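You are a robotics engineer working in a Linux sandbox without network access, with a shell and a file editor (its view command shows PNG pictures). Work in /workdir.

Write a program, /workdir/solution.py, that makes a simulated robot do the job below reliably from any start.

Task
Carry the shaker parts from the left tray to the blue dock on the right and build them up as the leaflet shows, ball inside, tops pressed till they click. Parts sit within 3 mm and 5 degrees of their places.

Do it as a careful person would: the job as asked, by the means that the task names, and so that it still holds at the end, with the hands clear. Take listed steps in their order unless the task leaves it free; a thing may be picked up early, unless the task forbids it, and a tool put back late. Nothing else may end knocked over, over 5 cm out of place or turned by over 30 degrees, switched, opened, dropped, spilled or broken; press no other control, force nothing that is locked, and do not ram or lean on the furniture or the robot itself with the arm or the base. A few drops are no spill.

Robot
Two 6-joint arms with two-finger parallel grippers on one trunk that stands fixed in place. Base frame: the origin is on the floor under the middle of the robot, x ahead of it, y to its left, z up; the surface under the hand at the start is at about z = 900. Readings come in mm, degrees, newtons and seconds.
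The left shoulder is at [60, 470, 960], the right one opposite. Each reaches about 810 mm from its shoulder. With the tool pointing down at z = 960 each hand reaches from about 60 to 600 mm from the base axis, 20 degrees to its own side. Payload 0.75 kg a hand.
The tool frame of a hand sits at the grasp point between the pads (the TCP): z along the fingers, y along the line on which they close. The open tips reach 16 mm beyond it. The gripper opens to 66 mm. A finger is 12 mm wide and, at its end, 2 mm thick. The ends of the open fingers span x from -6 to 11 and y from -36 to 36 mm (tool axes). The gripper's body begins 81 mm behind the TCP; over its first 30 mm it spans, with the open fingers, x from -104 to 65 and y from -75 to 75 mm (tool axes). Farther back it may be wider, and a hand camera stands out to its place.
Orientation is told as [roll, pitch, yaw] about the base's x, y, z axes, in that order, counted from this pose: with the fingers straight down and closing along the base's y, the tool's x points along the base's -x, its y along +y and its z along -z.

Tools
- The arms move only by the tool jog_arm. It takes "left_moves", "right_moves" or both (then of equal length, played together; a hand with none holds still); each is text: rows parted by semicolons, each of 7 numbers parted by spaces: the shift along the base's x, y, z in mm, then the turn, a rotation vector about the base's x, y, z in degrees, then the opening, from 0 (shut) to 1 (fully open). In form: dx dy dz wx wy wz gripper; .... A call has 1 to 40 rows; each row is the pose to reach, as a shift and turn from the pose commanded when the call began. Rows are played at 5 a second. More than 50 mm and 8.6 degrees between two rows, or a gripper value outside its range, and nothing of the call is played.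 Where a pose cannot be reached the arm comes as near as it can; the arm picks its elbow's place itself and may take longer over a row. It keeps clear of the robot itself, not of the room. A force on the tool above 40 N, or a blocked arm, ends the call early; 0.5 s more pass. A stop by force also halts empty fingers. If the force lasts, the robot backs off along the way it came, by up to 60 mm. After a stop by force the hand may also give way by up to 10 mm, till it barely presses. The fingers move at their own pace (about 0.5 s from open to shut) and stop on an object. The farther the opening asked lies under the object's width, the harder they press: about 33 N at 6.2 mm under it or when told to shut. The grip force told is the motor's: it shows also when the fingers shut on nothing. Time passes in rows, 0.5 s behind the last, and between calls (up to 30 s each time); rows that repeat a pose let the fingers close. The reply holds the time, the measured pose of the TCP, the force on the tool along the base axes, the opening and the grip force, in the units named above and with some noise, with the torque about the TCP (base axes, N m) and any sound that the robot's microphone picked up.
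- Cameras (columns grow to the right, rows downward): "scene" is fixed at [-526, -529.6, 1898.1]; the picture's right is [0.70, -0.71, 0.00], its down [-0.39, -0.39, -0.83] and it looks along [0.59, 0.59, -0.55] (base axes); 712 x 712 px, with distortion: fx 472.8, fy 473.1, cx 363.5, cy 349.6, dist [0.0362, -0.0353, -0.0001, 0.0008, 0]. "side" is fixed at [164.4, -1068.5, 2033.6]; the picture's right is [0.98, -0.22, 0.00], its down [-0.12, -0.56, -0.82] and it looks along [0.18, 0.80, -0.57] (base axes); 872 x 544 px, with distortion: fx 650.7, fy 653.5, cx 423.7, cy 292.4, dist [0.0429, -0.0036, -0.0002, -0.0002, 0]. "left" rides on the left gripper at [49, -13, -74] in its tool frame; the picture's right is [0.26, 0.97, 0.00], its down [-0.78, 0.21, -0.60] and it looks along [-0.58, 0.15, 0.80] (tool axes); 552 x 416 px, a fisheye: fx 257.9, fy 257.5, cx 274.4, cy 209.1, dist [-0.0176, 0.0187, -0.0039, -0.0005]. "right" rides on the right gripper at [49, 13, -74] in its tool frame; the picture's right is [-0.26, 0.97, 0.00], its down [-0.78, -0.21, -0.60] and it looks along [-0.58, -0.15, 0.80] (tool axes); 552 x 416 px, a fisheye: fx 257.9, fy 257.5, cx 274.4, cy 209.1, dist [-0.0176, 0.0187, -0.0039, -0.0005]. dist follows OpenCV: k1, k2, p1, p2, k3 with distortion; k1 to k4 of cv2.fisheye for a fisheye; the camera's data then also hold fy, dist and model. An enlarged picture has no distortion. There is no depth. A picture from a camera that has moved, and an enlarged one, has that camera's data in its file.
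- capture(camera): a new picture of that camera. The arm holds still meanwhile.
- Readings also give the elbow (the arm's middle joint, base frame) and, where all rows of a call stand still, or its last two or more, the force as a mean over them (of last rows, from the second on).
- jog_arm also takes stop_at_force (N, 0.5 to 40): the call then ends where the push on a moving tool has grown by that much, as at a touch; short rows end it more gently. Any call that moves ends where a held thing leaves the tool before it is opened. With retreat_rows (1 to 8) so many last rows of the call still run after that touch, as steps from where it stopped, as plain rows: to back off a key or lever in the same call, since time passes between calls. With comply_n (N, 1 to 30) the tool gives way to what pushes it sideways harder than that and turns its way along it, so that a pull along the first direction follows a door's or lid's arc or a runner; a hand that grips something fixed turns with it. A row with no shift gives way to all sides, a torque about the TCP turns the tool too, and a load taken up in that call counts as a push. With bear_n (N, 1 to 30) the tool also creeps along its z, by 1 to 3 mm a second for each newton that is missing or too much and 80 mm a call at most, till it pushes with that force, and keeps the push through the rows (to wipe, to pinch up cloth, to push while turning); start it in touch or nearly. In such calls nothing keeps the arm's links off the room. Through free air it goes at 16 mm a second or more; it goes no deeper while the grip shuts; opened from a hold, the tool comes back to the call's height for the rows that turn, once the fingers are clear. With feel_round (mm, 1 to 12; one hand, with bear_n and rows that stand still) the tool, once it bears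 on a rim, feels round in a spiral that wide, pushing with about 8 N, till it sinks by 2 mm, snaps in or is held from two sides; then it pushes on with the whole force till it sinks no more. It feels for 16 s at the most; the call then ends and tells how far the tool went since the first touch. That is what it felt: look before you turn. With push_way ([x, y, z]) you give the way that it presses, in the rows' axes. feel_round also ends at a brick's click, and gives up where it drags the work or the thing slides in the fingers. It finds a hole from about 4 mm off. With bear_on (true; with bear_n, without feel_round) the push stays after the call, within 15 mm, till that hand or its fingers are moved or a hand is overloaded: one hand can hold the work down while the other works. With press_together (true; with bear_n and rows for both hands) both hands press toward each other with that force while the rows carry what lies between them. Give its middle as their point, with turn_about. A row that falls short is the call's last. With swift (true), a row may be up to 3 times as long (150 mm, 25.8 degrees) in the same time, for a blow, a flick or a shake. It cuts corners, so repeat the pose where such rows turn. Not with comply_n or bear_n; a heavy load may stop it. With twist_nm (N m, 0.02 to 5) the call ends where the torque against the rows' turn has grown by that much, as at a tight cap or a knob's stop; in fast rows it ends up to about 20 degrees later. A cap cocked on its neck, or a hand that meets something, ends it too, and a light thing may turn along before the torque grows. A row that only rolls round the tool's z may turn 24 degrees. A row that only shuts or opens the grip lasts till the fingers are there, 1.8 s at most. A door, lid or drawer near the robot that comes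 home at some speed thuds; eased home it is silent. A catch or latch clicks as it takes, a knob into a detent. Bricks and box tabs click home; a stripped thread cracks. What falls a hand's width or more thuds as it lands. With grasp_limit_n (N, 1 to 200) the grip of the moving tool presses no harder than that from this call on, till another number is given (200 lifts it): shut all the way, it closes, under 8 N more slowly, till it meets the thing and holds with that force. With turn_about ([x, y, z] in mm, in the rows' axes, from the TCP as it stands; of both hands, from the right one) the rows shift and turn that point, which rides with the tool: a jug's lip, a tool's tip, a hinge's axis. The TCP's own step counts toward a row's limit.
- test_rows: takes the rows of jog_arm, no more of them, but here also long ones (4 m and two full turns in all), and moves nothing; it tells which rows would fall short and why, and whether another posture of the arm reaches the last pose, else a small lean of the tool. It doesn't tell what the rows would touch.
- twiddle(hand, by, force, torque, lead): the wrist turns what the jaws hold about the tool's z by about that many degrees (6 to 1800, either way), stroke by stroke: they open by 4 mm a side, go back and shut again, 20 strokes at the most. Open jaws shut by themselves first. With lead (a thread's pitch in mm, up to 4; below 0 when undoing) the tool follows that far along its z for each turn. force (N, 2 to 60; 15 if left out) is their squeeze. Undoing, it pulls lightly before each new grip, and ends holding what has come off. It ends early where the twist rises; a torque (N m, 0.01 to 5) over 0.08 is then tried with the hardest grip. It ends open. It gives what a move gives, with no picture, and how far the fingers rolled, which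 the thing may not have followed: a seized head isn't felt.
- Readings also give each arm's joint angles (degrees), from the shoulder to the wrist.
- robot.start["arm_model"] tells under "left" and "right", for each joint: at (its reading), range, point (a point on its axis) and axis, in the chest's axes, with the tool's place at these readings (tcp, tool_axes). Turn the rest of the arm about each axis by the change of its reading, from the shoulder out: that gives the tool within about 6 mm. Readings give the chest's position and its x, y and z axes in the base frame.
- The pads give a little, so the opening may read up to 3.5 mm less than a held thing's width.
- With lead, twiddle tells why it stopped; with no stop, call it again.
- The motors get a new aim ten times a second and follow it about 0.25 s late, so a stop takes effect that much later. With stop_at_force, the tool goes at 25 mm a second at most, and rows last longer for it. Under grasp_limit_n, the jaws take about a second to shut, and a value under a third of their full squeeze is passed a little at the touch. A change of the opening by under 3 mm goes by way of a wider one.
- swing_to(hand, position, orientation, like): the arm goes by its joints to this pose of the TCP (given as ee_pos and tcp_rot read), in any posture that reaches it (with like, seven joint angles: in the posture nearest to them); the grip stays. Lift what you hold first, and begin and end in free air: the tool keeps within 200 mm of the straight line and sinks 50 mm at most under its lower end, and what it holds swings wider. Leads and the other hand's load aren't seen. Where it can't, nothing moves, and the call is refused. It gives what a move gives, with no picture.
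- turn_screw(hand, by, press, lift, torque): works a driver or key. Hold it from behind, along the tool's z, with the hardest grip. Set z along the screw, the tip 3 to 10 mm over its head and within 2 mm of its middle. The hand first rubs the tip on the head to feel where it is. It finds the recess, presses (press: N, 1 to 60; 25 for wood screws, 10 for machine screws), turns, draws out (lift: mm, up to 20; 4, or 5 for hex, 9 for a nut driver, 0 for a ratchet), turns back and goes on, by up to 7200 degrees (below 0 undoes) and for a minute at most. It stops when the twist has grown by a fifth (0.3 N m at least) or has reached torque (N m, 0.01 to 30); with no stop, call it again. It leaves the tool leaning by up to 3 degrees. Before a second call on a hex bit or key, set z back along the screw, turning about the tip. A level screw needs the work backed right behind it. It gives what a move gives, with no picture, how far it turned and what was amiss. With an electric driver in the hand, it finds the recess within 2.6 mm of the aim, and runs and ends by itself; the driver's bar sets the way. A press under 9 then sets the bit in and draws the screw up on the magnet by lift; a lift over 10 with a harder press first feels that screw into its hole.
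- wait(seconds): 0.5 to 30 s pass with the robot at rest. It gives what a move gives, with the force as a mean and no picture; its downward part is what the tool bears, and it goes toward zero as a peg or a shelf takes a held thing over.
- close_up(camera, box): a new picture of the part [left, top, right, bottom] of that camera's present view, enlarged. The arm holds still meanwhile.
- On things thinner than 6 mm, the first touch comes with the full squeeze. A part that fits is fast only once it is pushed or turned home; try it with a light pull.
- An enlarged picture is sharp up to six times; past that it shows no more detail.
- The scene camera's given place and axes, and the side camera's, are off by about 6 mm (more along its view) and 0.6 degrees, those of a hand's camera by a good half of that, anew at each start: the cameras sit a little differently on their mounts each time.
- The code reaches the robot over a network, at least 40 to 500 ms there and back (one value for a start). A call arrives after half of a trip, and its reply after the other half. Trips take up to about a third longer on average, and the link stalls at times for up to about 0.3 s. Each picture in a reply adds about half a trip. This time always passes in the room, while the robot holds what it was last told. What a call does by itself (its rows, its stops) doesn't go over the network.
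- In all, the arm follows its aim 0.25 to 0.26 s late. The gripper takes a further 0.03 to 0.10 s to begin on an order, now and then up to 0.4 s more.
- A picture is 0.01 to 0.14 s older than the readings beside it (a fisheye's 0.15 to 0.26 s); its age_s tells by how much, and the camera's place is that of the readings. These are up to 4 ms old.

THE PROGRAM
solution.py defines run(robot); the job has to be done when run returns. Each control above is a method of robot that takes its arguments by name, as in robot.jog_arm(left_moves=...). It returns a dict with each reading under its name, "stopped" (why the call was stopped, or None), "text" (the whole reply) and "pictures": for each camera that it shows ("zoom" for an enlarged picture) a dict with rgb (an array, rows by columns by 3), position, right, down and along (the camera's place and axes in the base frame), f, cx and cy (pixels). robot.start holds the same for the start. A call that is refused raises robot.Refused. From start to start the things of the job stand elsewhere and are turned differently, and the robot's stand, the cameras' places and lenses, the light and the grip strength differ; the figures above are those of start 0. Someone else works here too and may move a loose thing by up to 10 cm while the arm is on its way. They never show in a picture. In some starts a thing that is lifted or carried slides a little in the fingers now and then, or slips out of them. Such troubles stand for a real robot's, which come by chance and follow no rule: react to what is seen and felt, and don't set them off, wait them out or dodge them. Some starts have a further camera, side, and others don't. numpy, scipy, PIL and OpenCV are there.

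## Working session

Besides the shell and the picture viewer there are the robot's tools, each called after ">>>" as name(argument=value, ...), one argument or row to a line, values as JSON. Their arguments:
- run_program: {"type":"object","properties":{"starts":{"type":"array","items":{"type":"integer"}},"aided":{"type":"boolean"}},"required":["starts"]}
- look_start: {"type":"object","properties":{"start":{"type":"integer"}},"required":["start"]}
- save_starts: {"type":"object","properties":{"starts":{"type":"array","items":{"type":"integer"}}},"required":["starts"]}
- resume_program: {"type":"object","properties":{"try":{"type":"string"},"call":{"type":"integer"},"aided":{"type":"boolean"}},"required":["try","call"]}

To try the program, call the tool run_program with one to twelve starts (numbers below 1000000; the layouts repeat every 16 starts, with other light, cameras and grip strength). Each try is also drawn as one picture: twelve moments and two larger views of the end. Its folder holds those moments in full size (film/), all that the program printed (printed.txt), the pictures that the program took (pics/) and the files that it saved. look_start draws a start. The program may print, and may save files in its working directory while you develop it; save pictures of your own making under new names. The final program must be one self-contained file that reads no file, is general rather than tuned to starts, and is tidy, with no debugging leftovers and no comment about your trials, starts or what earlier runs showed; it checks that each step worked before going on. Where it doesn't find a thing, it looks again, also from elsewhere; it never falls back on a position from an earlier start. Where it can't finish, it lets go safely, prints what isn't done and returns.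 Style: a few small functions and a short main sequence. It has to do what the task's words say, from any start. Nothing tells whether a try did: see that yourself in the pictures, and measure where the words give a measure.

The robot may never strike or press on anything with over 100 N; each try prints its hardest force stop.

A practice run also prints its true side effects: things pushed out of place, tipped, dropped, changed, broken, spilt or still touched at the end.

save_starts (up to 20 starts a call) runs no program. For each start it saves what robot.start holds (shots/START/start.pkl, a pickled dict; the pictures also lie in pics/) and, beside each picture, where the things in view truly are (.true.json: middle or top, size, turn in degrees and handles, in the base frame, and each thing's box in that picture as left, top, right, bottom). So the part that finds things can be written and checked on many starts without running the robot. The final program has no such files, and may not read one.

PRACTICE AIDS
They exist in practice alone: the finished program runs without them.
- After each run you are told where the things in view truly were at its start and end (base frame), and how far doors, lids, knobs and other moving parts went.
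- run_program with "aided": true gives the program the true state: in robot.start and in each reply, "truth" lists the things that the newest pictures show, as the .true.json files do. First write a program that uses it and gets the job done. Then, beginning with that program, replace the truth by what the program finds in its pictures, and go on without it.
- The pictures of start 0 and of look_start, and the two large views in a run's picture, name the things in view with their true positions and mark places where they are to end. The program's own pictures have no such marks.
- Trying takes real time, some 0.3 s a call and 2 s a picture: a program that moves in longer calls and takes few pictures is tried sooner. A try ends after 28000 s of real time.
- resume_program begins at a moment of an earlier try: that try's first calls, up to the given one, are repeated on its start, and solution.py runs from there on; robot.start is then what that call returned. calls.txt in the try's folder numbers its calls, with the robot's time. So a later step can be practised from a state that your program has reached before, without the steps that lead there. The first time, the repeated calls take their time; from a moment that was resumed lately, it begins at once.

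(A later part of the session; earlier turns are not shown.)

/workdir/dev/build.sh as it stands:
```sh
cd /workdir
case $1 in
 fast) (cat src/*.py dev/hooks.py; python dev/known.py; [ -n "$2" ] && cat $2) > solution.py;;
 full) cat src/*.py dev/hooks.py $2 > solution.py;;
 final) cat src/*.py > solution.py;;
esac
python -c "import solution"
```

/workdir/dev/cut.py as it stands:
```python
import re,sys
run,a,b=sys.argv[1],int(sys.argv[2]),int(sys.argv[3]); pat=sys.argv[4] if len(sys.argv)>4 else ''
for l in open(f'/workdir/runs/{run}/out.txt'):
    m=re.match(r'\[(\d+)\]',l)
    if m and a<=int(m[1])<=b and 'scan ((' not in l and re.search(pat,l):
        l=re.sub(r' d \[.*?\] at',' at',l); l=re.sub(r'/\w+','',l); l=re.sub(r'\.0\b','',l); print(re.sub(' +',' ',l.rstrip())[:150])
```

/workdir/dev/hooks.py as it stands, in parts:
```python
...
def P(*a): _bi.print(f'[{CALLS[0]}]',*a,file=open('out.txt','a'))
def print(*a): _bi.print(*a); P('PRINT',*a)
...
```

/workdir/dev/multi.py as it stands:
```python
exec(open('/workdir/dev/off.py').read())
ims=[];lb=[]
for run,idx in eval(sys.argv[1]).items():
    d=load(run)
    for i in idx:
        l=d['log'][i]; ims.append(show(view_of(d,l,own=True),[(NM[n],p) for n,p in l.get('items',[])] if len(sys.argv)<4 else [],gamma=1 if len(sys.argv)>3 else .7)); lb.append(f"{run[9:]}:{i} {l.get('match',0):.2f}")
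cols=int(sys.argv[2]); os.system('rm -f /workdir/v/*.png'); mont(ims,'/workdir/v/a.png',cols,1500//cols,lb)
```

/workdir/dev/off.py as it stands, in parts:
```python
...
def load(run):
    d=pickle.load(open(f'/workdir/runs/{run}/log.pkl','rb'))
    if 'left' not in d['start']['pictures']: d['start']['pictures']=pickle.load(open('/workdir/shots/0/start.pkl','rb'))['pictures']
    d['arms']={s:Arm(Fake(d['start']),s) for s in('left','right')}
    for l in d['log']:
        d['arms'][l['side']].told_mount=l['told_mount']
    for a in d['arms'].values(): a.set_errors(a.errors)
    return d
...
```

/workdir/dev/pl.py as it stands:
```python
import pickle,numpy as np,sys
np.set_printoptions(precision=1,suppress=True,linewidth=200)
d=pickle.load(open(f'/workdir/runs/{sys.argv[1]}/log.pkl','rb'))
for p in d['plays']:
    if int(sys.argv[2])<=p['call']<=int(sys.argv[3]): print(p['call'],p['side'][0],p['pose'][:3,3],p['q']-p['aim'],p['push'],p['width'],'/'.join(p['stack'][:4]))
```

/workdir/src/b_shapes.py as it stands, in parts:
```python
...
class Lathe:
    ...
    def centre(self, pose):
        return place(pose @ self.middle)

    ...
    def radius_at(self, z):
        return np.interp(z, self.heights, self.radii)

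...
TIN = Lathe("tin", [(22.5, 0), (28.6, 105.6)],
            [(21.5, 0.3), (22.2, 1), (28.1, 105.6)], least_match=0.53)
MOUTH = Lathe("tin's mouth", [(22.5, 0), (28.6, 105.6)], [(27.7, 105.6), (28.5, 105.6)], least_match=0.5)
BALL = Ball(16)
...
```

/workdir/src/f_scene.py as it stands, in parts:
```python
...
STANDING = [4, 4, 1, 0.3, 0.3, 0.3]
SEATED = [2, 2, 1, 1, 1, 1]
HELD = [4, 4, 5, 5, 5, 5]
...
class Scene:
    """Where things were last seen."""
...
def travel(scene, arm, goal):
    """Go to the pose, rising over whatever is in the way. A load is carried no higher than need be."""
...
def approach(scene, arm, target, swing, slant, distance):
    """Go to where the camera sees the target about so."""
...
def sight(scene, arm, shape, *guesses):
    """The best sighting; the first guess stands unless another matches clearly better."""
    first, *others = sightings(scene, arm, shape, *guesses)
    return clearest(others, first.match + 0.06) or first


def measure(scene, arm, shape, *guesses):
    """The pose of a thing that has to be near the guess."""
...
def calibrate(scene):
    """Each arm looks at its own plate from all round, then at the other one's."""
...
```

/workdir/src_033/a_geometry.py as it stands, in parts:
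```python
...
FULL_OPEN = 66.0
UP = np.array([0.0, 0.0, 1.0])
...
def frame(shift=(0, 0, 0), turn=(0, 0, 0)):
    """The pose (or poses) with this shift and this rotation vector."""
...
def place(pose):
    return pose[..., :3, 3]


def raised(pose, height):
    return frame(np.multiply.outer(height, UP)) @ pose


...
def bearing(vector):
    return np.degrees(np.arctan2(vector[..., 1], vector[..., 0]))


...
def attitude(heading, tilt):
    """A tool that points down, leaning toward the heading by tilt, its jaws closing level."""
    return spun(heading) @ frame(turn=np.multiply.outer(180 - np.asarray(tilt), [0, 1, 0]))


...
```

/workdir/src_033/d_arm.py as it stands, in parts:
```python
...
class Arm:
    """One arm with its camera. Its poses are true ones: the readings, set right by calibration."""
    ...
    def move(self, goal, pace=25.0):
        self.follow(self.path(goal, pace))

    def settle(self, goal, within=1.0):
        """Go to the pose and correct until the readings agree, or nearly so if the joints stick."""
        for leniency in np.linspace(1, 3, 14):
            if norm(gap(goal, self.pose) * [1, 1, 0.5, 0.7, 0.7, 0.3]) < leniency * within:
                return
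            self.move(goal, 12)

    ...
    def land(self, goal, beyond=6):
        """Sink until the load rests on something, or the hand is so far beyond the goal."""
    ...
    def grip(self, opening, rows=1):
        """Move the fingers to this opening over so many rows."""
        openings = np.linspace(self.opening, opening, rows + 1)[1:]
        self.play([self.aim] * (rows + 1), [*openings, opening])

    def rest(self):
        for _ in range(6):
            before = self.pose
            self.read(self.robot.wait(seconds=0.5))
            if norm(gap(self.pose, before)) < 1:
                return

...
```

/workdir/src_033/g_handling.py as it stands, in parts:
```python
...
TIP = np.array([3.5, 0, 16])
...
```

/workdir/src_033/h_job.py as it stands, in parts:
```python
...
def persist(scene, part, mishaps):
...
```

```bash
cd /workdir && python dev/cut.py 041_start8038 330 376; python dev/cut.py 041_start8028 450 500; python dev/pl.py 041_start8028 482 498; python dev/cut.py 041_start8028 118 400 | grep -v "scan\|plan\|placing" | cut -c1-140 | head -50
```

```text
[330] #85 r pick ball 0.76 at [363.6 -51.4 917.6] lean 0 ([366, -52, 916], 1)
[334] #86 r check_hold ball 0.96 at [363.2 -50.6 947.1] lean 1 ([366, -51, 946], 1)
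[334] pick ('right', 'ball', 'tilt 0 width 30.5')
[334] placing lean 0 tilt 1
[338] #87 r aim_anew tin's mouth 0.80 at [ 419.3 -386.9 969.1] lean 0.6 ([421, -388, 969], 0)
[341] #88 r check_hold ball 0.89 at [ 419.9 -387.9 1054. ] lean 0.2 ([420, -389, 1055], 1)
[357] landed [-0.64 -0.6 8.92] 1.5
[359] #89 r check_hold ball 0.69 at [ 421.3 -387.2 1025.4] lean 0.4 ([419, -388, 1028], 1)
[361] #90 r aim_anew tin's mouth 0.66 at [ 418.8 -387. 969.4] lean 0.7 ([421, -388, 969], 0)
[368] landed [ 0.27 -0.09 -0.87] 2.2
[375] #91 r seen_at_goal ball 1.00 at [ 416.7 -386.8 937.1] lean 0.7 ([417, -388, 936], 2)
[375] seen_at_goal ('ball', True)
[375] install ('ball', 568.2)
[451] #153 r check_hold ball 0.76 at [318.9 -12.1 942.4] lean 0.5 ([310, -15, 945], 2)
[451] pick ('right', 'ball', 'tilt 0 width 30.4')
[451] placing lean 0 tilt 0
[455] #154 r aim_anew tin's mouth 0.86 at [ 379.4 -335.4 969.2] lean 0.7 ([371, -338, 969], 0)
[458] #155 r check_hold ball 0.91 at [ 379.4 -334.8 1055.5] lean 0.2 ([369, -337, 1057], 1)
[476] landed [-0.05 -0.41 7.68] 3.3
[478] #156 r check_hold ball 0.91 at [ 378.6 -336.5 1026.5] lean 0.4 ([370, -338, 1025], 1)
[480] #157 r aim_anew tin's mouth 0.66 at [ 379. -335.7 969.4] lean 0.6 ([371, -338, 969], 0)
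[488] landed [-0.37 0.45 -0.83] 2.7
[497] PRINT Mishap: the ball stayed in the hand.
[497] free_spot [ 324.91 -170. 916. ]
[497] placing lean 0 tilt 1
482 r [ 384.5 -333.8 1037.5] [-0.4 -0.3 -0.7  0.5  1.3 -0.5] 2.8 30.4 nudge/land/put_in_ball/install
483 r [ 384.7 -333.4 1035.7] [-0.4 -0.3 -0.8  0.5  1.3 -0.5] 2.6 30.4 nudge/land/put_in_ball/install
484 r [ 384.7 -333.9 1034.3] [-0.4 -0.3 -0.7  0.5  1.3 -0.6] 2.8 30.4 nudge/land/put_in_ball/install
485 r [ 385.  -333.5 1033.1] [-0.4 -0.4 -0.7  0.5  1.2 -0.6] 3.5 30.4 nudge/land/put_in_ball/install
486 r [ 384.6 -333.7 1031.5] [-0.3 -0.4 -0.7  0.5  1.2 -0.5] 2.9 30.4 nudge/land/put_in_ball/install
487 r [ 384.6 -333.4 1030.1] [-0.3 -0.4 -0.7  0.6  1.3 -0.5] 2.7 30.4 nudge/land/put_in_ball/install
488 r [ 384.6 -333.4 1028.5] [-0.2 -0.3 -0.7  0.6  1.3 -0.5] 2.7 30.4 nudge/land/put_in_ball/install
489 r [ 384.6 -333.7 1028.1] [-0.3 -0.3 -0.7  0.6  1.3 -0.6] 1.8 30.4 nudge/centre/put_in_ball/install
490 r [ 384.4 -334.1 1027.8] [-0.3 -0.4 -0.6  0.6  1.3 -0.6] 1.6 30.4 nudge/centre/put_in_ball/install
491 r [ 385.5 -333.9 1026.5] [-0.3 -0.3 -0.4  0.5  0.8 -0.6] 2.5 30.4 nudge/centre/put_in_ball/install
492 r [ 385.4 -333.9 1026.3] [-0.3 -0.3 -0.3  0.5  0.7 -0.6] 0.9 30.4 nudge/centre/put_in_ball/install
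493 r [ 385.3 -333.7 1026.2] [-0.3 -0.3 -0.3  0.5  0.7 -0.6] -0.1 30.4 nudge/centre/put_in_ball/install
494 r [ 385.2 -333.8 1026.1] [-0.3 -0.3 -0.2  0.5  0.6 -0.6] 0.9 30.4 nudge/centre/put_in_ball/install
495 r [ 385.4 -334.2 1026. ] [-0.4 -0.3 -0.3  0.6  0.6 -0.8] 4.1 31.6 grip/put_in_ball/install/persist
496 r [ 385.5 -334.4 1025.9] [-0.4 -0.3 -0.3  0.5  0.7 -0.7] 1.1 30.1 grip/put_in_ball/install/persist
497 r [ 384.5 -333.9 1074.1] [-0.4 -0.2  0.2  0.5  0.6 -0.4] -4.7 30.1 follow/move/put_in_ball/install
498 r [ 383.8 -334.1 1085.8] [-0.4 -0.1  0.2  0.4  0.6 -0.4] -5.5 30.1 follow/move/travel/set_down
[118] #42 l pick tin 0.02 at [314.9 385.9 957.1] lean 0.1 ([371, 260, 930], 87)
[118] PRINT Mishap: the tin does not show where it was expected.
[135] #47 l notice tin 0.38 at [465.8 515.9 952.9] lean 0 ([363, 253, 930], 87)
[145] #51 l notice tin 0.32 at [355.7 512.9 952.9] lean 0 ([363, 253, 930], 87)
[146] #52 l notice ball 0.93 at [521.8 373.1 916.4] lean 0 ([513, 366, 916], 0)
[150] #54 l notice tin 0.28 at [461. 520.9 952.8] lean 0 ([363, 253, 930], 87)
[151] #55 l notice tin 0.34 at [423.2 611.8 952.9] lean 0 ([363, 253, 930], 87)
[152] #56 l notice cup 0.67 at [315.4 618.9 944.1] lean 0
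[153] #57 l notice cup 0.59 at [428.4 610.7 944.3] lean 0.1
[160] #60 l notice tin 0.39 at [351.1 516.3 952.9] lean 0 ([363, 253, 930], 87)
[164] #62 l notice ball 0.46 at [560.9 214.4 916.1] lean 0 ([513, 366, 916], 0)
[171] #65 l notice ball 0.35 at [549.5 -11.1 916.1] lean 0 ([513, 366, 916], 0)
[182] #69 r notice ball 0.49 at [ 375.5 -406.2 931.9] lean 0 ([513, 366, 916], 0)
[186] #71 r notice ball 0.46 at [ 379. -404.9 932. ] lean 0 ([513, 366, 916], 0)
[187] #72 r notice ball 0.35 at [ 566.3 -257.5 916.1] lean 0 ([513, 366, 916], 0)
[191] #74 r notice ball 0.40 at [ 369.5 -411.5 932.1] lean 0 ([513, 366, 916], 0)
[195] #76 r notice cup 0.28 at [ 366.5 -343.6 960. ] lean 0
[196] #77 r notice ball 0.47 at [ 572.4 -484.3 916.1] lean 0 ([513, 366, 916], 0)
[197] #78 r notice ball 0.50 at [ 566.4 -259. 916.1] lean 0 ([513, 366, 916], 0)
[202] #80 l notice tin 0.39 [0.27, 0.39, 0.35] at [275.4 382.6 928. ] lean 88.7 ([363, 253, 930], 87)
[203] #81 l notice tin 0.55 [0.42, 0.55, 0.5] at [370.6 259.4 930.3] lean 86.6 ([363, 253, 930], 87)
[204] #82 l notice tin 0.58 [0.38, 0.44, 0.58] at [391.8 490.1 924.3] lean 95.7 ([363, 253, 930], 87)
[205] #83 l notice tin 0.29 [0.29, 0.29, 0.32] at [286.5 488.3 925.8] lean 87 ([363, 253, 930], 87)
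[206] #84 l notice tin 0.27 [0.2, 0.27, 0.27] at [299.6 341.7 919.5] lean 104.7 ([363, 253, 930], 87)
[210] #86 l notice tin 0.37 at [465.8 516.1 952.8] lean 0.1 ([363, 253, 930], 87)
[211] #87 l notice tin 0.43 [0.26, 0.43, 0.38] at [276.4 454.2 927.6] lean 84.1 ([363, 253, 930], 87)
[212] #88 l notice tin 0.56 [0.39, 0.56, 0.31] at [368.2 260.4 933.3] lean 86.7 ([363, 253, 930], 87)
[213] #89 l notice tin 0.32 [0.19, 0.25, 0.32] at [157.6 449.9 928.4] lean 88.6 ([363, 253, 930], 87)
[214] #90 l notice tin 0.29 [0.29, 0.3, 0.32] at [276.1 317.2 929.8] lean 87 ([363, 253, 930], 87)
[218] #92 l notice tin 0.60 [0.35, 0.6, 0.32] at [369.2 261.9 934.3] lean 86.8 ([363, 253, 930], 87)
[219] #93 l notice tin 0.35 [0.35, 0.41, 0.37] at [276.6 422.9 929.9] lean 86.9 ([363, 253, 930], 87)
[220] #94 l notice tin 0.38 [0.22, 0.38, 0.35] at [276.2 476.9 927.3] lean 86.3 ([363, 253, 930], 87)
[221] #95 l notice tin 0.46 [0.33, 0.39, 0.46] at [279.8 231.8 930.6] lean 95.8 ([363, 253, 930], 87)
[222] #96 l notice tin 0.29 [0.29, 0.32, 0.3] at [339. 225.6 929.9] lean 87 ([363, 253, 930], 87)
[223] #97 l notice tin 0.33 [0.23, 0.33, 0.3] at [278.3 324.5 932.5] lean 84.1 ([363, 253, 930], 87)
[224] #98 l notice tin 0.27 [0.18, 0.27, 0.19] at [300.1 368.8 934.6] lean 83.3 ([363, 253, 930], 87)
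[228] #100 l notice tin 0.42 [0.3, 0.42, 0.35] at [273.8 462.8 930.3] lean 83.7 ([363, 253, 930], 87)
[229] #101 l notice tin 0.52 [0.4, 0.52, 0.38] at [368.4 260.3 933. ] lean 86.6 ([363, 253, 930], 87)
[230] #102 l notice tin 0.34 [0.23, 0.29, 0.34] at [300.2 216.7 925.3] lean 96.7 ([363, 253, 930], 87)
[231] #103 l notice tin 0.28 [0.18, 0.25, 0.28] at [141.6 448.6 930.2] lean 88.5 ([363, 253, 930], 87)
[235] #105 l notice tin 0.39 at [356.1 514.6 952.8] lean 0.1 ([363, 253, 930], 87)
[236] #106 l notice tin 0.71 [0.71, 0.69, 0.51] at [369.7 259. 929.8] lean 87 ([363, 253, 930], 87)
[240] #108 l notice tin 0.40 [0.27, 0.38, 0.4] at [298.3 214.4 927.9] lean 97.8 ([363, 253, 930], 87)
[241] #109 l notice tin 0.55 [0.42, 0.55, 0.38] at [368.5 259.1 932.5] lean 87.4 ([363, 253, 930], 87)
[245] #111 l notice tin 0.60 [0.38, 0.6, 0.38] at [369.2 259.2 933.4] lean 86.6 ([363, 253, 930], 87)
[249] #113 l notice tin 0.43 [0.35, 0.43, 0.41] at [300.9 196.2 928.1] lean 90.1 ([363, 253, 930], 87)
[250] #114 l notice tin 0.67 [0.53, 0.67, 0.41] at [369.2 259.3 930.5] lean 87.9 ([363, 253, 930], 87)
[255] #116 l notice ball 0.41 at [488.1 105.8 916.1] lean 0 ([513, 366, 916], 0)
[255] free_spot [315.14 30. 925.8 ]
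[258] #117 l pick tin 0.82 [0.7, 0.82] at [368.2 259.8 933.2] lean 85.5 ([363, 253, 930], 87)
```

```bash
cd /workdir && python dev/cut.py 041_start8028 100 118 | cut -c1-140; python dev/pl.py 041_start8028 112 118; python dev/multi.py "{'041_start8028':[42,81,82,88,101,106,156,157],'041_start8038':[88,89,90,91]}" 4
```

```text
[100] #32 l notice strainer 0.76 at [336.8 212. 930.3] lean 0 ([330, 206, 930], 0)
[104] #34 l notice tin 0.77 at [314.3 385.1 957. ] lean 0.1 ([309, 379, 957], 0)
[105] #35 l notice cup 0.58 at [355.1 520.3 944.3] lean 0.1
[106] #36 l notice cup 0.56 at [466.8 520.3 944.4] lean 0
[106] plan ('right', 'tin', '43673179097.7', 'tilt 0')
[110] #38 l notice cap 0.72 at [452.7 -5.9 911.6] lean 0 ([445, -11, 911], 0)
[111] #39 l notice ball 0.41 at [488.1 105.6 916.1] lean 0 ([513, 366, 916], 0)
[115] #41 l notice jigger 0.94 at [500.8 107.1 936.6] lean 0.1 ([492, 101, 935], 0)
[115] free_spot [315.14 30. 925.8 ]
[115] plan ('left', 'tin', '0.2', 'tilt 5')
[115] plan ('right', 'tin', '43673179098.8', 'tilt 15')
[118] #42 l pick tin 0.02 at [314.9 385.9 957.1] lean 0.1 ([371, 260, 930], 87)
[118] PRINT Mishap: the tin does not show where it was expected.
112 l [ 246.4  262.5 1178.5] [-0.   1.3 -0.1 -0.  -0.1 -0.2] 3.8 66.1 follow/travel/approach/look
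116 l [ 316.6  384.3 1068.1] [-0.1 -0.2 -0.2  0.3  0.3 -0.1] 2.6 66.1 follow/travel/pick/shift
```

View /workdir/v/a.png

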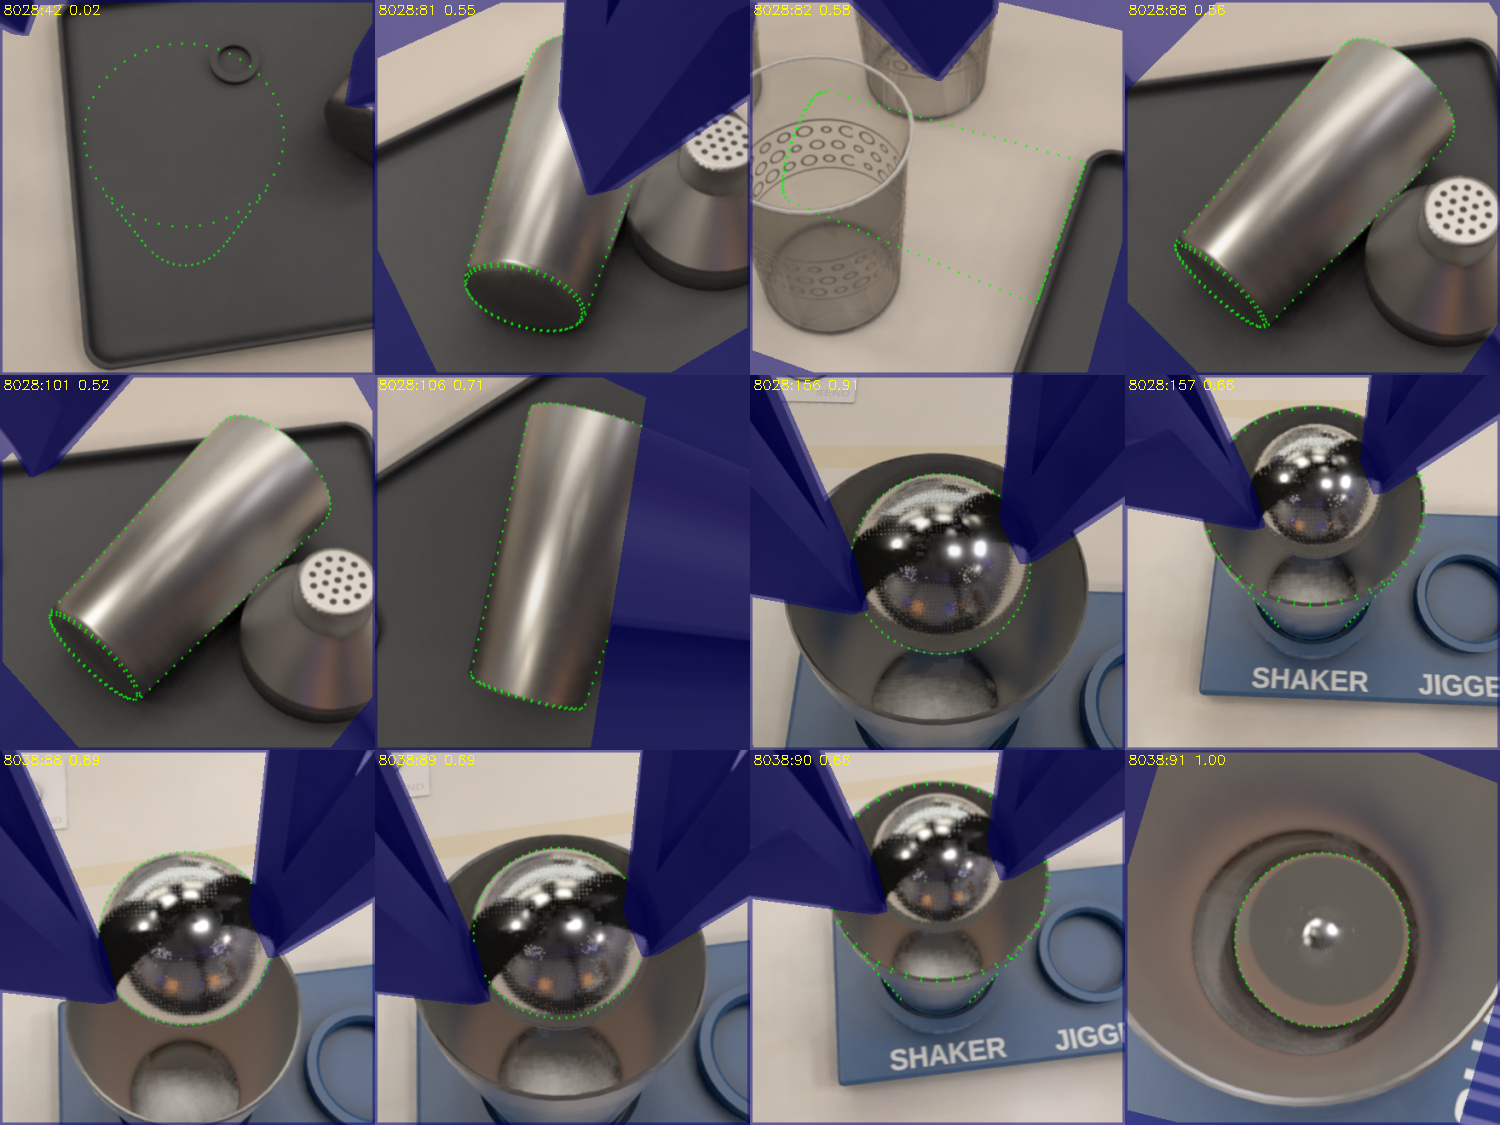

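```bash
cd /workdir && ls -t dev | head -60 | tr '\n' ' '; cat dev/known.py; grep -l "resume\|robot.start\b.*update\|FROM" dev/*.py; grep -n -i -o '"[a-z_]*": ' start0/pics/000_scene.true.json 2>/dev/null | sort | uniq -c | sort -rn | head; ls start0/pics; python -c "
import json; j=json.load(open('shots/0/pics/000_scene.true.json')); print(j.keys()); [print(t) for t in j['things'][:5]]"
```

```text
tin2.py calm2.py margins.py calm.py bias.py quality.pkl quality.py slab2.py expo.py ball6.py ball5.py KNOWN.pkl exptamp.py ball4.py ball3.py thin.py cups.py hooks.py off.py rim3.py rim2.py rim.py vario.py replay.py pairs2.py PAIRS.pkl pairs.py landrep.py expball.py ball2.py ball.py leaf.py fallen.py hollow.py multi.py flip.py slides.py pl.py cut.py ev.py rep.sh drop.py plantest.py sh.py lk.py build.sh known.py sub.py t.py exp9.py exp8.py explib.py exp7.py caldata.py mk.py exp6.py CAL.pkl cand.py exp5.py det.py import pickle,glob,os,numpy as np
K=pickle.load(open('/workdir/dev/KNOWN.pkl','rb')) if os.path.exists('/workdir/dev/KNOWN.pkl') else {}
for s,x in pickle.load(open('/workdir/dev/CAL.pkl','rb')).items():
    c=pickle.load(open(f'/workdir/shots/{s}/start.pkl','rb'))['pictures']['scene']; K.setdefault(round(float(np.sum(c['position']))+c['f'],1),x)
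for f in glob.glob('/workdir/runs/*/log.pkl'):
    if not os.path.exists(f+'.seen'):
        d=pickle.load(open(f,'rb')); open(f+'.seen','w')
        if 'key' in d: K[d['key']]=d['x']
pickle.dump(K,open('/workdir/dev/KNOWN.pkl','wb'))
print('KNOWN='+repr({k:np.round(v,4).tolist() for k,v in K.items()}))
000_left.json
000_left.png
000_right.json
000_right.png
000_scene.json
000_scene.png
000_side.json
000_side.png
dict_keys(['time_s', 'things'])
{'name': 'shaker tin', 'centre': [351.0, 403.0, 957.0], 'size': [57.0, 57.0, 105.0], 'yaw': -86.0, 'tilt': 0, 'foot_top_z': [904.0, 1009.0], 'box': [345, 357, 363, 391]}
{'name': 'chilling ball', 'centre': [452.0, 402.0, 920.0], 'size': [32.0, 32.0, 32.0], 'yaw': -67.0, 'tilt': 0, 'foot_top_z': [904.0, 936.0], 'box': [371, 367, 380, 374]}
{'name': 'copper jigger', 'centre': [394.0, 336.0, 939.0], 'size': [40.0, 40.0, 71.0], 'yaw': 103.0, 'tilt': 0, 'foot_top_z': [904.0, 975.0], 'box': [372, 370, 383, 394]}
{'name': 'strainer top', 'centre': [365.0, 209.0, 930.0], 'size': [63.0, 63.0, 52.0], 'yaw': -6.0, 'tilt': 0, 'foot_top_z': [904.0, 956.0], 'box': [390, 397, 410, 418]}
{'name': 'shaker cap', 'centre': [574.0, 373.0, 911.0], 'size': [34.0, 34.0, 23.0], 'yaw': 25.0, 'tilt': 0, 'foot_top_z': [900.0, 923.0], 'box': [399, 357, 409, 368]}
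```

View /workdir/start0/pics/000_side.png

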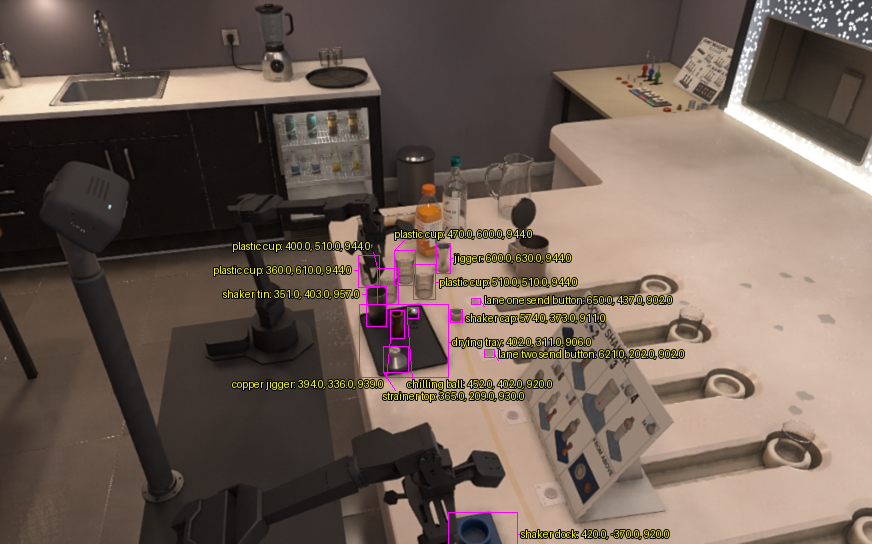

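```bash
cd /workdir && cat dev/exptamp.py | head -40; cat dev/slides.py | head -30; python dev/cut.py 041_start8074 310 330; sed -n 315,326p runs/041_start8074/calls.txt
```

```text
# ======== development: loose tops and tamping
def TT(arm):
    r=arm.robot.close_up(camera=arm.side,box=[176,108,376,308]); t={o['name']:o for o in r['truth']}
    return [(n[-4:],t[n]['centre'],t[n]['tilt']) for n in('chilling ball','shaker tin','strainer top','shaker cap') if n in t and t[n]['centre'][1]<0]
def _run(robot):
    scene, mishaps = Scene(Arm(robot,'left'), Arm(robot,'right')), (Trouble, robot.Refused); calibrate(scene); arm=scene.right
    for part in(TIN,BALL): persist(scene,part,mishaps)
    for part in TOPS:
        try:
            find(scene,part)
            for k in range(4):
                fetch(scene,part); P('EXP picked',*TT(arm)); put_on(scene,part); P('EXP put',*TT(arm)); verify(scene,part); P('EXP gap',gap(scene.poses[part],scene.goal(part))[:3],lean(scene.poses[part]))
        except mishaps as e: print(e); take_stock(scene)
        persist(scene,part,mishaps); P('EXP clicked',*TT(arm))
        globals()['FIRM']=16
        for k in range(2):
            tamp(scene,part); P('EXP tamped',*TT(arm))
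        globals()['FIRM']=33
import re,sys,glob,numpy as np
for f in sorted(sum([glob.glob(f'/workdir/runs/{a}*/out.txt') for a in sys.argv[1:]],[])):
    for l in open(f):
        m=re.search(r'check_hold/(\w+) (\w+) ([\d.]+) .*?d \[(.*?)\]',l)
        if m:
            d=np.array(m[4].split(),float)
            if np.abs(d).max()>3.2 or float(m[3])<0.68: print(f.split('/')[-2],re.sub(' +',' ',l.rstrip())[:170])
[313] #76 r check_hold ball 0.98 at [434.2 -52.8 951.8] lean 0.5 ([437, -55, 951], 8)
[313] pick ('right', 'ball', 'tilt 5 width 30.6')
[313] placing lean 0 tilt 5
[317] #77 r aim_anew tin's mouth 0.77 at [ 470. -435.5 969.3] lean 0.5 ([471, -438, 969], 0)
[318] HEARD thud jog_arm ['play', 'follow', 'move', 'bring_over'] [-3.2, 0.4, -2.1]
[318] STOPPED stopped in row 3 (right hand): the held thing left the tool; the commanded pose is now the measured one ['play', 'follow', 'move', 'brin
[318] PRINT Mishap: the right arm was stopped: stopped in row 3 (right hand): the held thing left the tool; the commanded pose is now the measured one
315 415.1 s jog_arm
316 416.1 s wait
317 416.2 s close_up
318 418.1 s jog_arm
319 419.4 s jog_arm
320 422.4 s jog_arm
321 425.5 s jog_arm
322 426.5 s wait
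323 426.6 s capture
324 429.7 s jog_arm
325 432.3 s jog_arm
326 433.7 s jog_arm
```

```bash
cd /workdir && cat > dev/exppluck.py <<'EOF'


# ======== development: plucking the tin
def offs(scene):
    arm=scene.right; approach(scene,arm,BALL.centre(scene.goal(BALL)),0,0,260)
    b=sight(scene,arm,BALL,(scene.goal(BALL),STANDING)); t={o['name']:o for o in LAST['truth']}
    return b.pose,np.subtract(t['chilling ball']['centre'],t['shaker tin']['centre'])[:2],t['shaker tin']['centre']
def pluck(scene,d,side):
    arm=scene.right
    def aim():
        top=place(scene.poses[TIN]@frame(UP*(TIN.height-6)))
        return frame(top)@attitude(bearing(top-arm.shoulder),0)@frame([0,3*side,0]-TIP)
    travel(scene,arm,raised(aim(),25)); arm.settle(raised(aim(),14),1.5)
    scene.poses[TIN]=measure(scene,arm,MOUTH,(scene.poses[TIN],SEATED)); goal=aim()
    arm.land(goal,beyond=0); arm.centre(goal)
    w=2*(TIN.radius_at(TIN.height-6)+3-d)
    arm.grip(w,6); arm.rest(); w1=arm.width
    tipped=measure(scene,arm,MOUTH,(scene.poses[TIN],HELD))
    sh=(inv(goal)@(tipped-scene.poses[TIN])@frame(UP*TIN.height))[:3,3]
    arm.grip(FULL_OPEN); arm.land(goal,beyond=0)
    back=measure(scene,arm,MOUTH,(scene.poses[TIN],SEATED))
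    sb=(inv(goal)@(back-scene.poses[TIN])@frame(UP*TIN.height))[:3,3]
    arm.move(raised(goal,30),8)
    return goal,w1-w,sh,sb
def _run(robot):
    scene, mishaps = Scene(Arm(robot,'left'), Arm(robot,'right')), (Trouble, robot.Refused); calibrate(scene); arm=scene.right
    for part in(TIN,BALL): persist(scene,part,mishaps)
    p,t,c=offs(scene); P('EXP start',place(p-scene.goal(BALL)),t,c)
    for k,d in enumerate(DD):
        side=1 if k%2 else -1
        goal,dw,sh,sb=pluck(scene,d,side); p,t,c=offs(scene)
        P('EXP',d,side,'dw %.1f'%dw,'tipped',sh[:2]*side,'back',sb[:2]*side,'ball',place(p)[:2],'true(tool)',(goal[:2,:2].T@t)*side,c[:2])
DD=[1,1,1.5,1.5,2,2,2.5,2.5,3,3,2,2,1.5,1.5]
EOF
bash dev/build.sh fast dev/exppluck.py
```

```text
(no output)
```

>>> run_program(
  starts=[8003,8097],
  aided=true,
)

```text
start 8003: the program ran to its end; ended at 862 s after 713 calls; force stops 0; side effects: none; picture: runs/042_start8003/film.png
truly, at the start (base frame, mm): shaker tin middle [252.0, 371.0, 953.0], turned -40.0 degrees; chilling ball middle [361.0, 292.0, 920.0], turned -59.0 degrees; copper jigger middle [431.0, -8.0, 935.0], turned 92.0 degrees; strainer top middle [288.0, 87.0, 930.0], turned -110.0 degrees; shaker cap middle [362.0, 66.0, 915.0], turned -100.0 degrees; drying tray middle [341.0, 177.0, 906.0], turned -89.0 degrees; plastic cup middle [350.0, 410.0, 944.0], turned -90.0 degrees; plastic cup middle [460.0, 410.0, 944.0], turned 10.0 degrees; lane two send button middle [571.0, 102.0, 902.0], slid to -0.0 (shut 0.0, open 2.0); lane three send button middle [557.0, -130.0, 902.0], slid to -0.0 (shut 0.0, open 2.0); plastic cup middle [310.0, 510.0, 944.0], turned 60.0 degrees; plastic cup middle [420.0, 500.0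, 944.0], turned -40.0 degrees; lane one send button middle [600.0, 336.0, 902.0], slid to -0.0 (shut 0.0, open 2.0)
truly, at the end (base frame, mm): shaker tin middle [371.0, -438.0, 969.0], turned 163.0 degrees; chilling ball middle [371.0, -442.0, 936.0], turned 120.0 degrees; copper jigger middle [431.0, -8.0, 935.0], turned 92.0 degrees; strainer top middle [288.0, 87.0, 930.0], turned -110.0 degrees; shaker cap middle [362.0, 66.0, 915.0], turned -100.0 degrees; shaker dock middle [370.0, -470.0, 920.0], turned -90.0 degrees; lane four send button middle [561.0, -362.0, 902.0], slid to -0.0 (shut 0.0, open 2.0); plastic cup middle [310.0, 510.0, 944.0], turned 60.0 degrees; plastic cup middle [350.0, 410.0, 944.0], turned -90.0 degrees; lane five send button middle [579.0, -594.0, 902.0], slid to -0.0 (shut 0.0, open 2.0); plastic cup middle [420.0, 500.0, 944.0], turned -40.0 degrees; tall glass middle [350.0, 640.0, 975.0], turned -90.0 degrees; plastic cup middle [460.0, 410.0, 944.0], turned 10.0 degrees; lid middle [530.0, 650.0, 1129.0], turned -70.0 degrees; lane three send button middle [557.0, -130.0, 902.0], slid to -0.0 (shut 0.0, open 2.0); drying tray middle [341.0, 177.0, 906.0], turned -89.0 degrees
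truly, parts that move: lane two send button slides from 0 (shut) to 2 (open) mm: -0 at the start, -0 to -0 on the way, -0 at the end; lane three send button slides from 0 (shut) to 2 (open) mm: -0 at the start, -0 to -0 on the way, -0 at the end; lane one send button slides from 0 (shut) to 2 (open) mm: -0 at the start, -0 to -0 on the way, -0 at the end; lane four send button slides from 0 (shut) to 2 (open) mm: -0 at the start, -0 to -0 on the way, -0 at the end; lane five send button slides from 0 (shut) to 2 (open) mm: -0 at the start, -0 to -0 on the way, -0 at the end

start 8097: the program ran to its end; ended at 1081 s after 760 calls; force stops 0; side effects: none; picture: runs/042_start8097/film.png
truly, at the start (base frame, mm): shaker tin middle [588.0, 390.0, 953.0], turned 57.0 degrees; chilling ball middle [487.0, 454.0, 920.0], turned 18.0 degrees; copper jigger middle [537.0, 42.0, 935.0], turned 157.0 degrees; strainer top middle [447.0, 254.0, 930.0], turned -135.0 degrees; shaker cap middle [376.0, 454.0, 915.0], turned 140.0 degrees; drying tray middle [447.0, 341.0, 906.0], turned -90.0 degrees; plastic cup middle [450.0, 560.0, 944.0], turned -90.0 degrees; shaker dock middle [470.0, -320.0, 920.0], turned -90.0 degrees; plastic cup middle [560.0, 560.0, 944.0], turned 10.0 degrees; plastic cup middle [410.0, 660.0, 944.0], turned 60.0 degrees; plastic cup middle [520.0, 650.0, 944.0], turned -40.0 degrees; sponge middle [420.0, -760.0, 916.0]; lane two send button middle [671.0, 252.0, 902.0], slid to -0.0 (shut 0.0, open 2.0); lane one send button middle [700.0, 487.0, 902.0], slid to -0.0 (shut 0.0, open 2.0)
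truly, at the end (base frame, mm): shaker tin middle [470.0, -288.0, 969.0], turned -32.0 degrees; chilling ball middle [469.0, -286.0, 936.0], turned -143.0 degrees; copper jigger middle [537.0, 42.0, 935.0], turned 157.0 degrees; strainer top middle [447.0, 254.0, 930.0], turned -135.0 degrees; shaker cap middle [376.0, 454.0, 915.0], turned 140.0 degrees; shaker dock middle [470.0, -320.0, 920.0], turned -90.0 degrees; lane four send button middle [661.0, -211.0, 902.0], slid to -0.0 (shut 0.0, open 2.0); lane five send button middle [679.0, -444.0, 902.0], slid to -0.0 (shut 0.0, open 2.0); plastic cup middle [450.0, 560.0, 944.0], turned -90.0 degrees; drying tray middle [447.0, 341.0, 906.0], turned -90.0 degrees; plastic cup middle [410.0, 660.0, 944.0], turned 60.0 degrees; lane three send button middle [657.0, 20.0, 902.0], slid to -0.0 (shut 0.0, open 2.0); plastic cup middle [560.0, 560.0, 944.0], turned 10.0 degrees; plastic cup middle [520.0, 650.0, 944.0], turned -40.0 degrees
truly, parts that move: lane two send button slides from 0 (shut) to 2 (open) mm: -0 at the start, -0 to -0 on the way, -0 at the end; lane one send button slides from 0 (shut) to 2 (open) mm: -0 at the start, -0 to -0 on the way, -0 at the end; lane three send button slides from 0 (shut) to 2 (open) mm: -0 at the start, -0 to -0 on the way, -0 at the end; shaker lid turns from 0 (shut) to 100 (open) degrees: 100 at the start, 100 to 100 on the way, 100 at the end; lane four send button slides from 0 (shut) to 2 (open) mm: -0 at the start, -0 to -0 on the way, -0 at the end; lane five send button slides from 0 (shut) to 2 (open) mm: -0 at the start, -0 to -0 on the way, -0 at the end
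```

```bash
cd /workdir; for d in runs/042_*; do echo $d; grep "EXP\|PRINT" $d/out.txt | sed 's/  */ /g'; done
```

```text
runs/042_start8003
[250] EXP start [0.55 0.3 0.27] [-1. 0.] [371.0, -438.0, 969.0]
[289] EXP 1 -1 dw -0.3 tipped [-0.09 0.68] back [0.01 0.03] ball [ 370.97 -439.65] true(tool) [-1. -0.1] [371.0, -438.0]
[327] EXP 1 1 dw 2.3 tipped [ 0.4 -0.26] back [ 0.36 -0.29] ball [ 371.02 -439.73] true(tool) [1. 0.1] [371.0, -438.0]
[355] EXP 1.5 -1 dw -0.4 tipped [-0.05 2.1 ] back [0.22 0.09] ball [ 372.23 -434.96] true(tool) [ 0.39 -3.98] [371.0, -438.0]
[387] EXP 1.5 1 dw 0.7 tipped [0.04 1.2 ] back [ 0.15 -0.02] ball [ 371.67 -441.07] true(tool) [ 0.19 -1.99] [371.0, -438.0]
[417] EXP 2 -1 dw -0.4 tipped [-0.06 2.38] back [-0.26 0.06] ball [ 370.76 -435.3 ] true(tool) [-0.61 -4.08] [371.0, -438.0]
[453] EXP 2 1 dw -0.3 tipped [0.1 2.43] back [-0.18 0.24] ball [ 373.1 -443.79] true(tool) [-0.51 -5.07] [371.0, -438.0]
[491] EXP 2.5 -1 dw 0.3 tipped [-0.61 1.77] back [-0.34 0.22] ball [ 370.83 -435.08] true(tool) [-0.61 -4.08] [371.0, -438.0]
[528] EXP 2.5 1 dw 0.3 tipped [0.18 1.94] back [0.09 0.24] ball [ 372.59 -442.82] true(tool) [-0.71 -3.08] [371.0, -438.0]
[561] EXP 3 -1 dw 0.4 tipped [-0.33 1.22] back [0.06 0.15] ball [ 370.83 -436.13] true(tool) [-0.7 -3.08] [371.0, -438.0]
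[591] EXP 3 1 dw 0.4 tipped [0.37 3.17] back [0.21 0.22] ball [ 372.76 -443.89] true(tool) [-0.61 -4.08] [371.0, -438.0]
[622] EXP 2 -1 dw 0.1 tipped [-0.2 1.59] back [-0.02 -0.06] ball [ 370.62 -435.04] true(tool) [-0.61 -4.08] [371.0, -438.0]
[651] EXP 2 1 dw 0.5 tipped [0.27 1.99] back [-0.06 -0.13] ball [ 373.02 -443.79] true(tool) [-0.61 -4.08] [371.0, -438.0]
[681] EXP 1.5 -1 dw 0.3 tipped [0.2 1.01] back [0.12 0.17] ball [ 371.81 -439.61] true(tool) [-0. -0.] [371.0, -438.0]
[713] EXP 1.5 1 dw -0.2 tipped [0.1 2.07] back [-0.05 0.33] ball [ 372.55 -443.72] true(tool) [ 0.39 -3.98] [371.0, -438.0]
runs/042_start8097
[284] EXP start [2.02 0.52 0.52] [0. 0.] [471.0, -287.0, 969.0]
[321] EXP 1 -1 dw 2.6 tipped [-0.17 0. ] back [-0.16 0.04] ball [ 468.54 -294.42] true(tool) [-0. -0.] [471.0, -287.0]
[350] EXP 1 1 dw 2.3 tipped [0.21 0.85] back [0.32 0.29] ball [ 467.91 -293.56] true(tool) [0. 0.] [471.0, -287.0]
[379] EXP 1.5 -1 dw 0.5 tipped [-0.3 0.79] back [-0.14 0.07] ball [ 468.39 -294.43] true(tool) [-0. -0.] [471.0, -287.0]
[411] EXP 1.5 1 dw -0.6 tipped [0.33 2.35] back [0.25 0.21] ball [ 469.67 -297.97] true(tool) [-1.17 -4.86] [470.0, -287.0]
[446] EXP 2 -1 dw -0.5 tipped [-0.07 1.81] back [0.07 0.1 ] ball [ 466.69 -291.56] true(tool) [-0.13 -2.23] [470.0, -287.0]
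[477] EXP 2 1 dw -0.1 tipped [0.53 2.4 ] back [ 0.39 -0.02] ball [ 469.11 -298.44] true(tool) [-0.25 -4.46] [470.0, -287.0]
[508] EXP 2.5 -1 dw -0.5 tipped [-0.15 2.47] back [0.05 0.18] ball [ 465.76 -289.98] true(tool) [ 1.06 -4.99] [470.0, -288.0]
[540] EXP 2.5 1 dw -0.5 tipped [-0.03 2.9 ] back [-0.2 0.26] ball [ 469.39 -298. ] true(tool) [-0.26 -4.46] [470.0, -287.0]
[576] EXP 3 -1 dw -0.3 tipped [-0.17 3.12] back [-0.24 0.23] ball [ 465.88 -289.96] true(tool) [ 1.06 -4.99] [470.0, -288.0]
[614] EXP 3 1 dw -0.2 tipped [0.48 3.78] back [ 0.54 -0.13] ball [ 469.16 -298.31] true(tool) [-0.25 -4.46] [470.0, -288.0]
[655] EXP 2 -1 dw -0.5 tipped [0.01 2.49] back [0.3 0.07] ball [ 465.82 -290.31] true(tool) [ 1.06 -4.99] [470.0, -288.0]
[688] EXP 2 1 dw -0.4 tipped [-0.13 1.72] back [0.08 0.04] ball [ 468.07 -297.24] true(tool) [-0.13 -2.23] [470.0, -288.0]
[731] EXP 1.5 -1 dw -0.3 tipped [0.04 2.7 ] back [0.06 0.32] ball [ 465.34 -290.53] true(tool) [-0.26 -4.46] [470.0, -288.0]
[760] EXP 1.5 1 dw 0.5 tipped [0.05 0.7 ] back [0.32 0.25] ball [ 466.14 -293. ] true(tool) [0.13 2.23] [470.0, -288.0]
```

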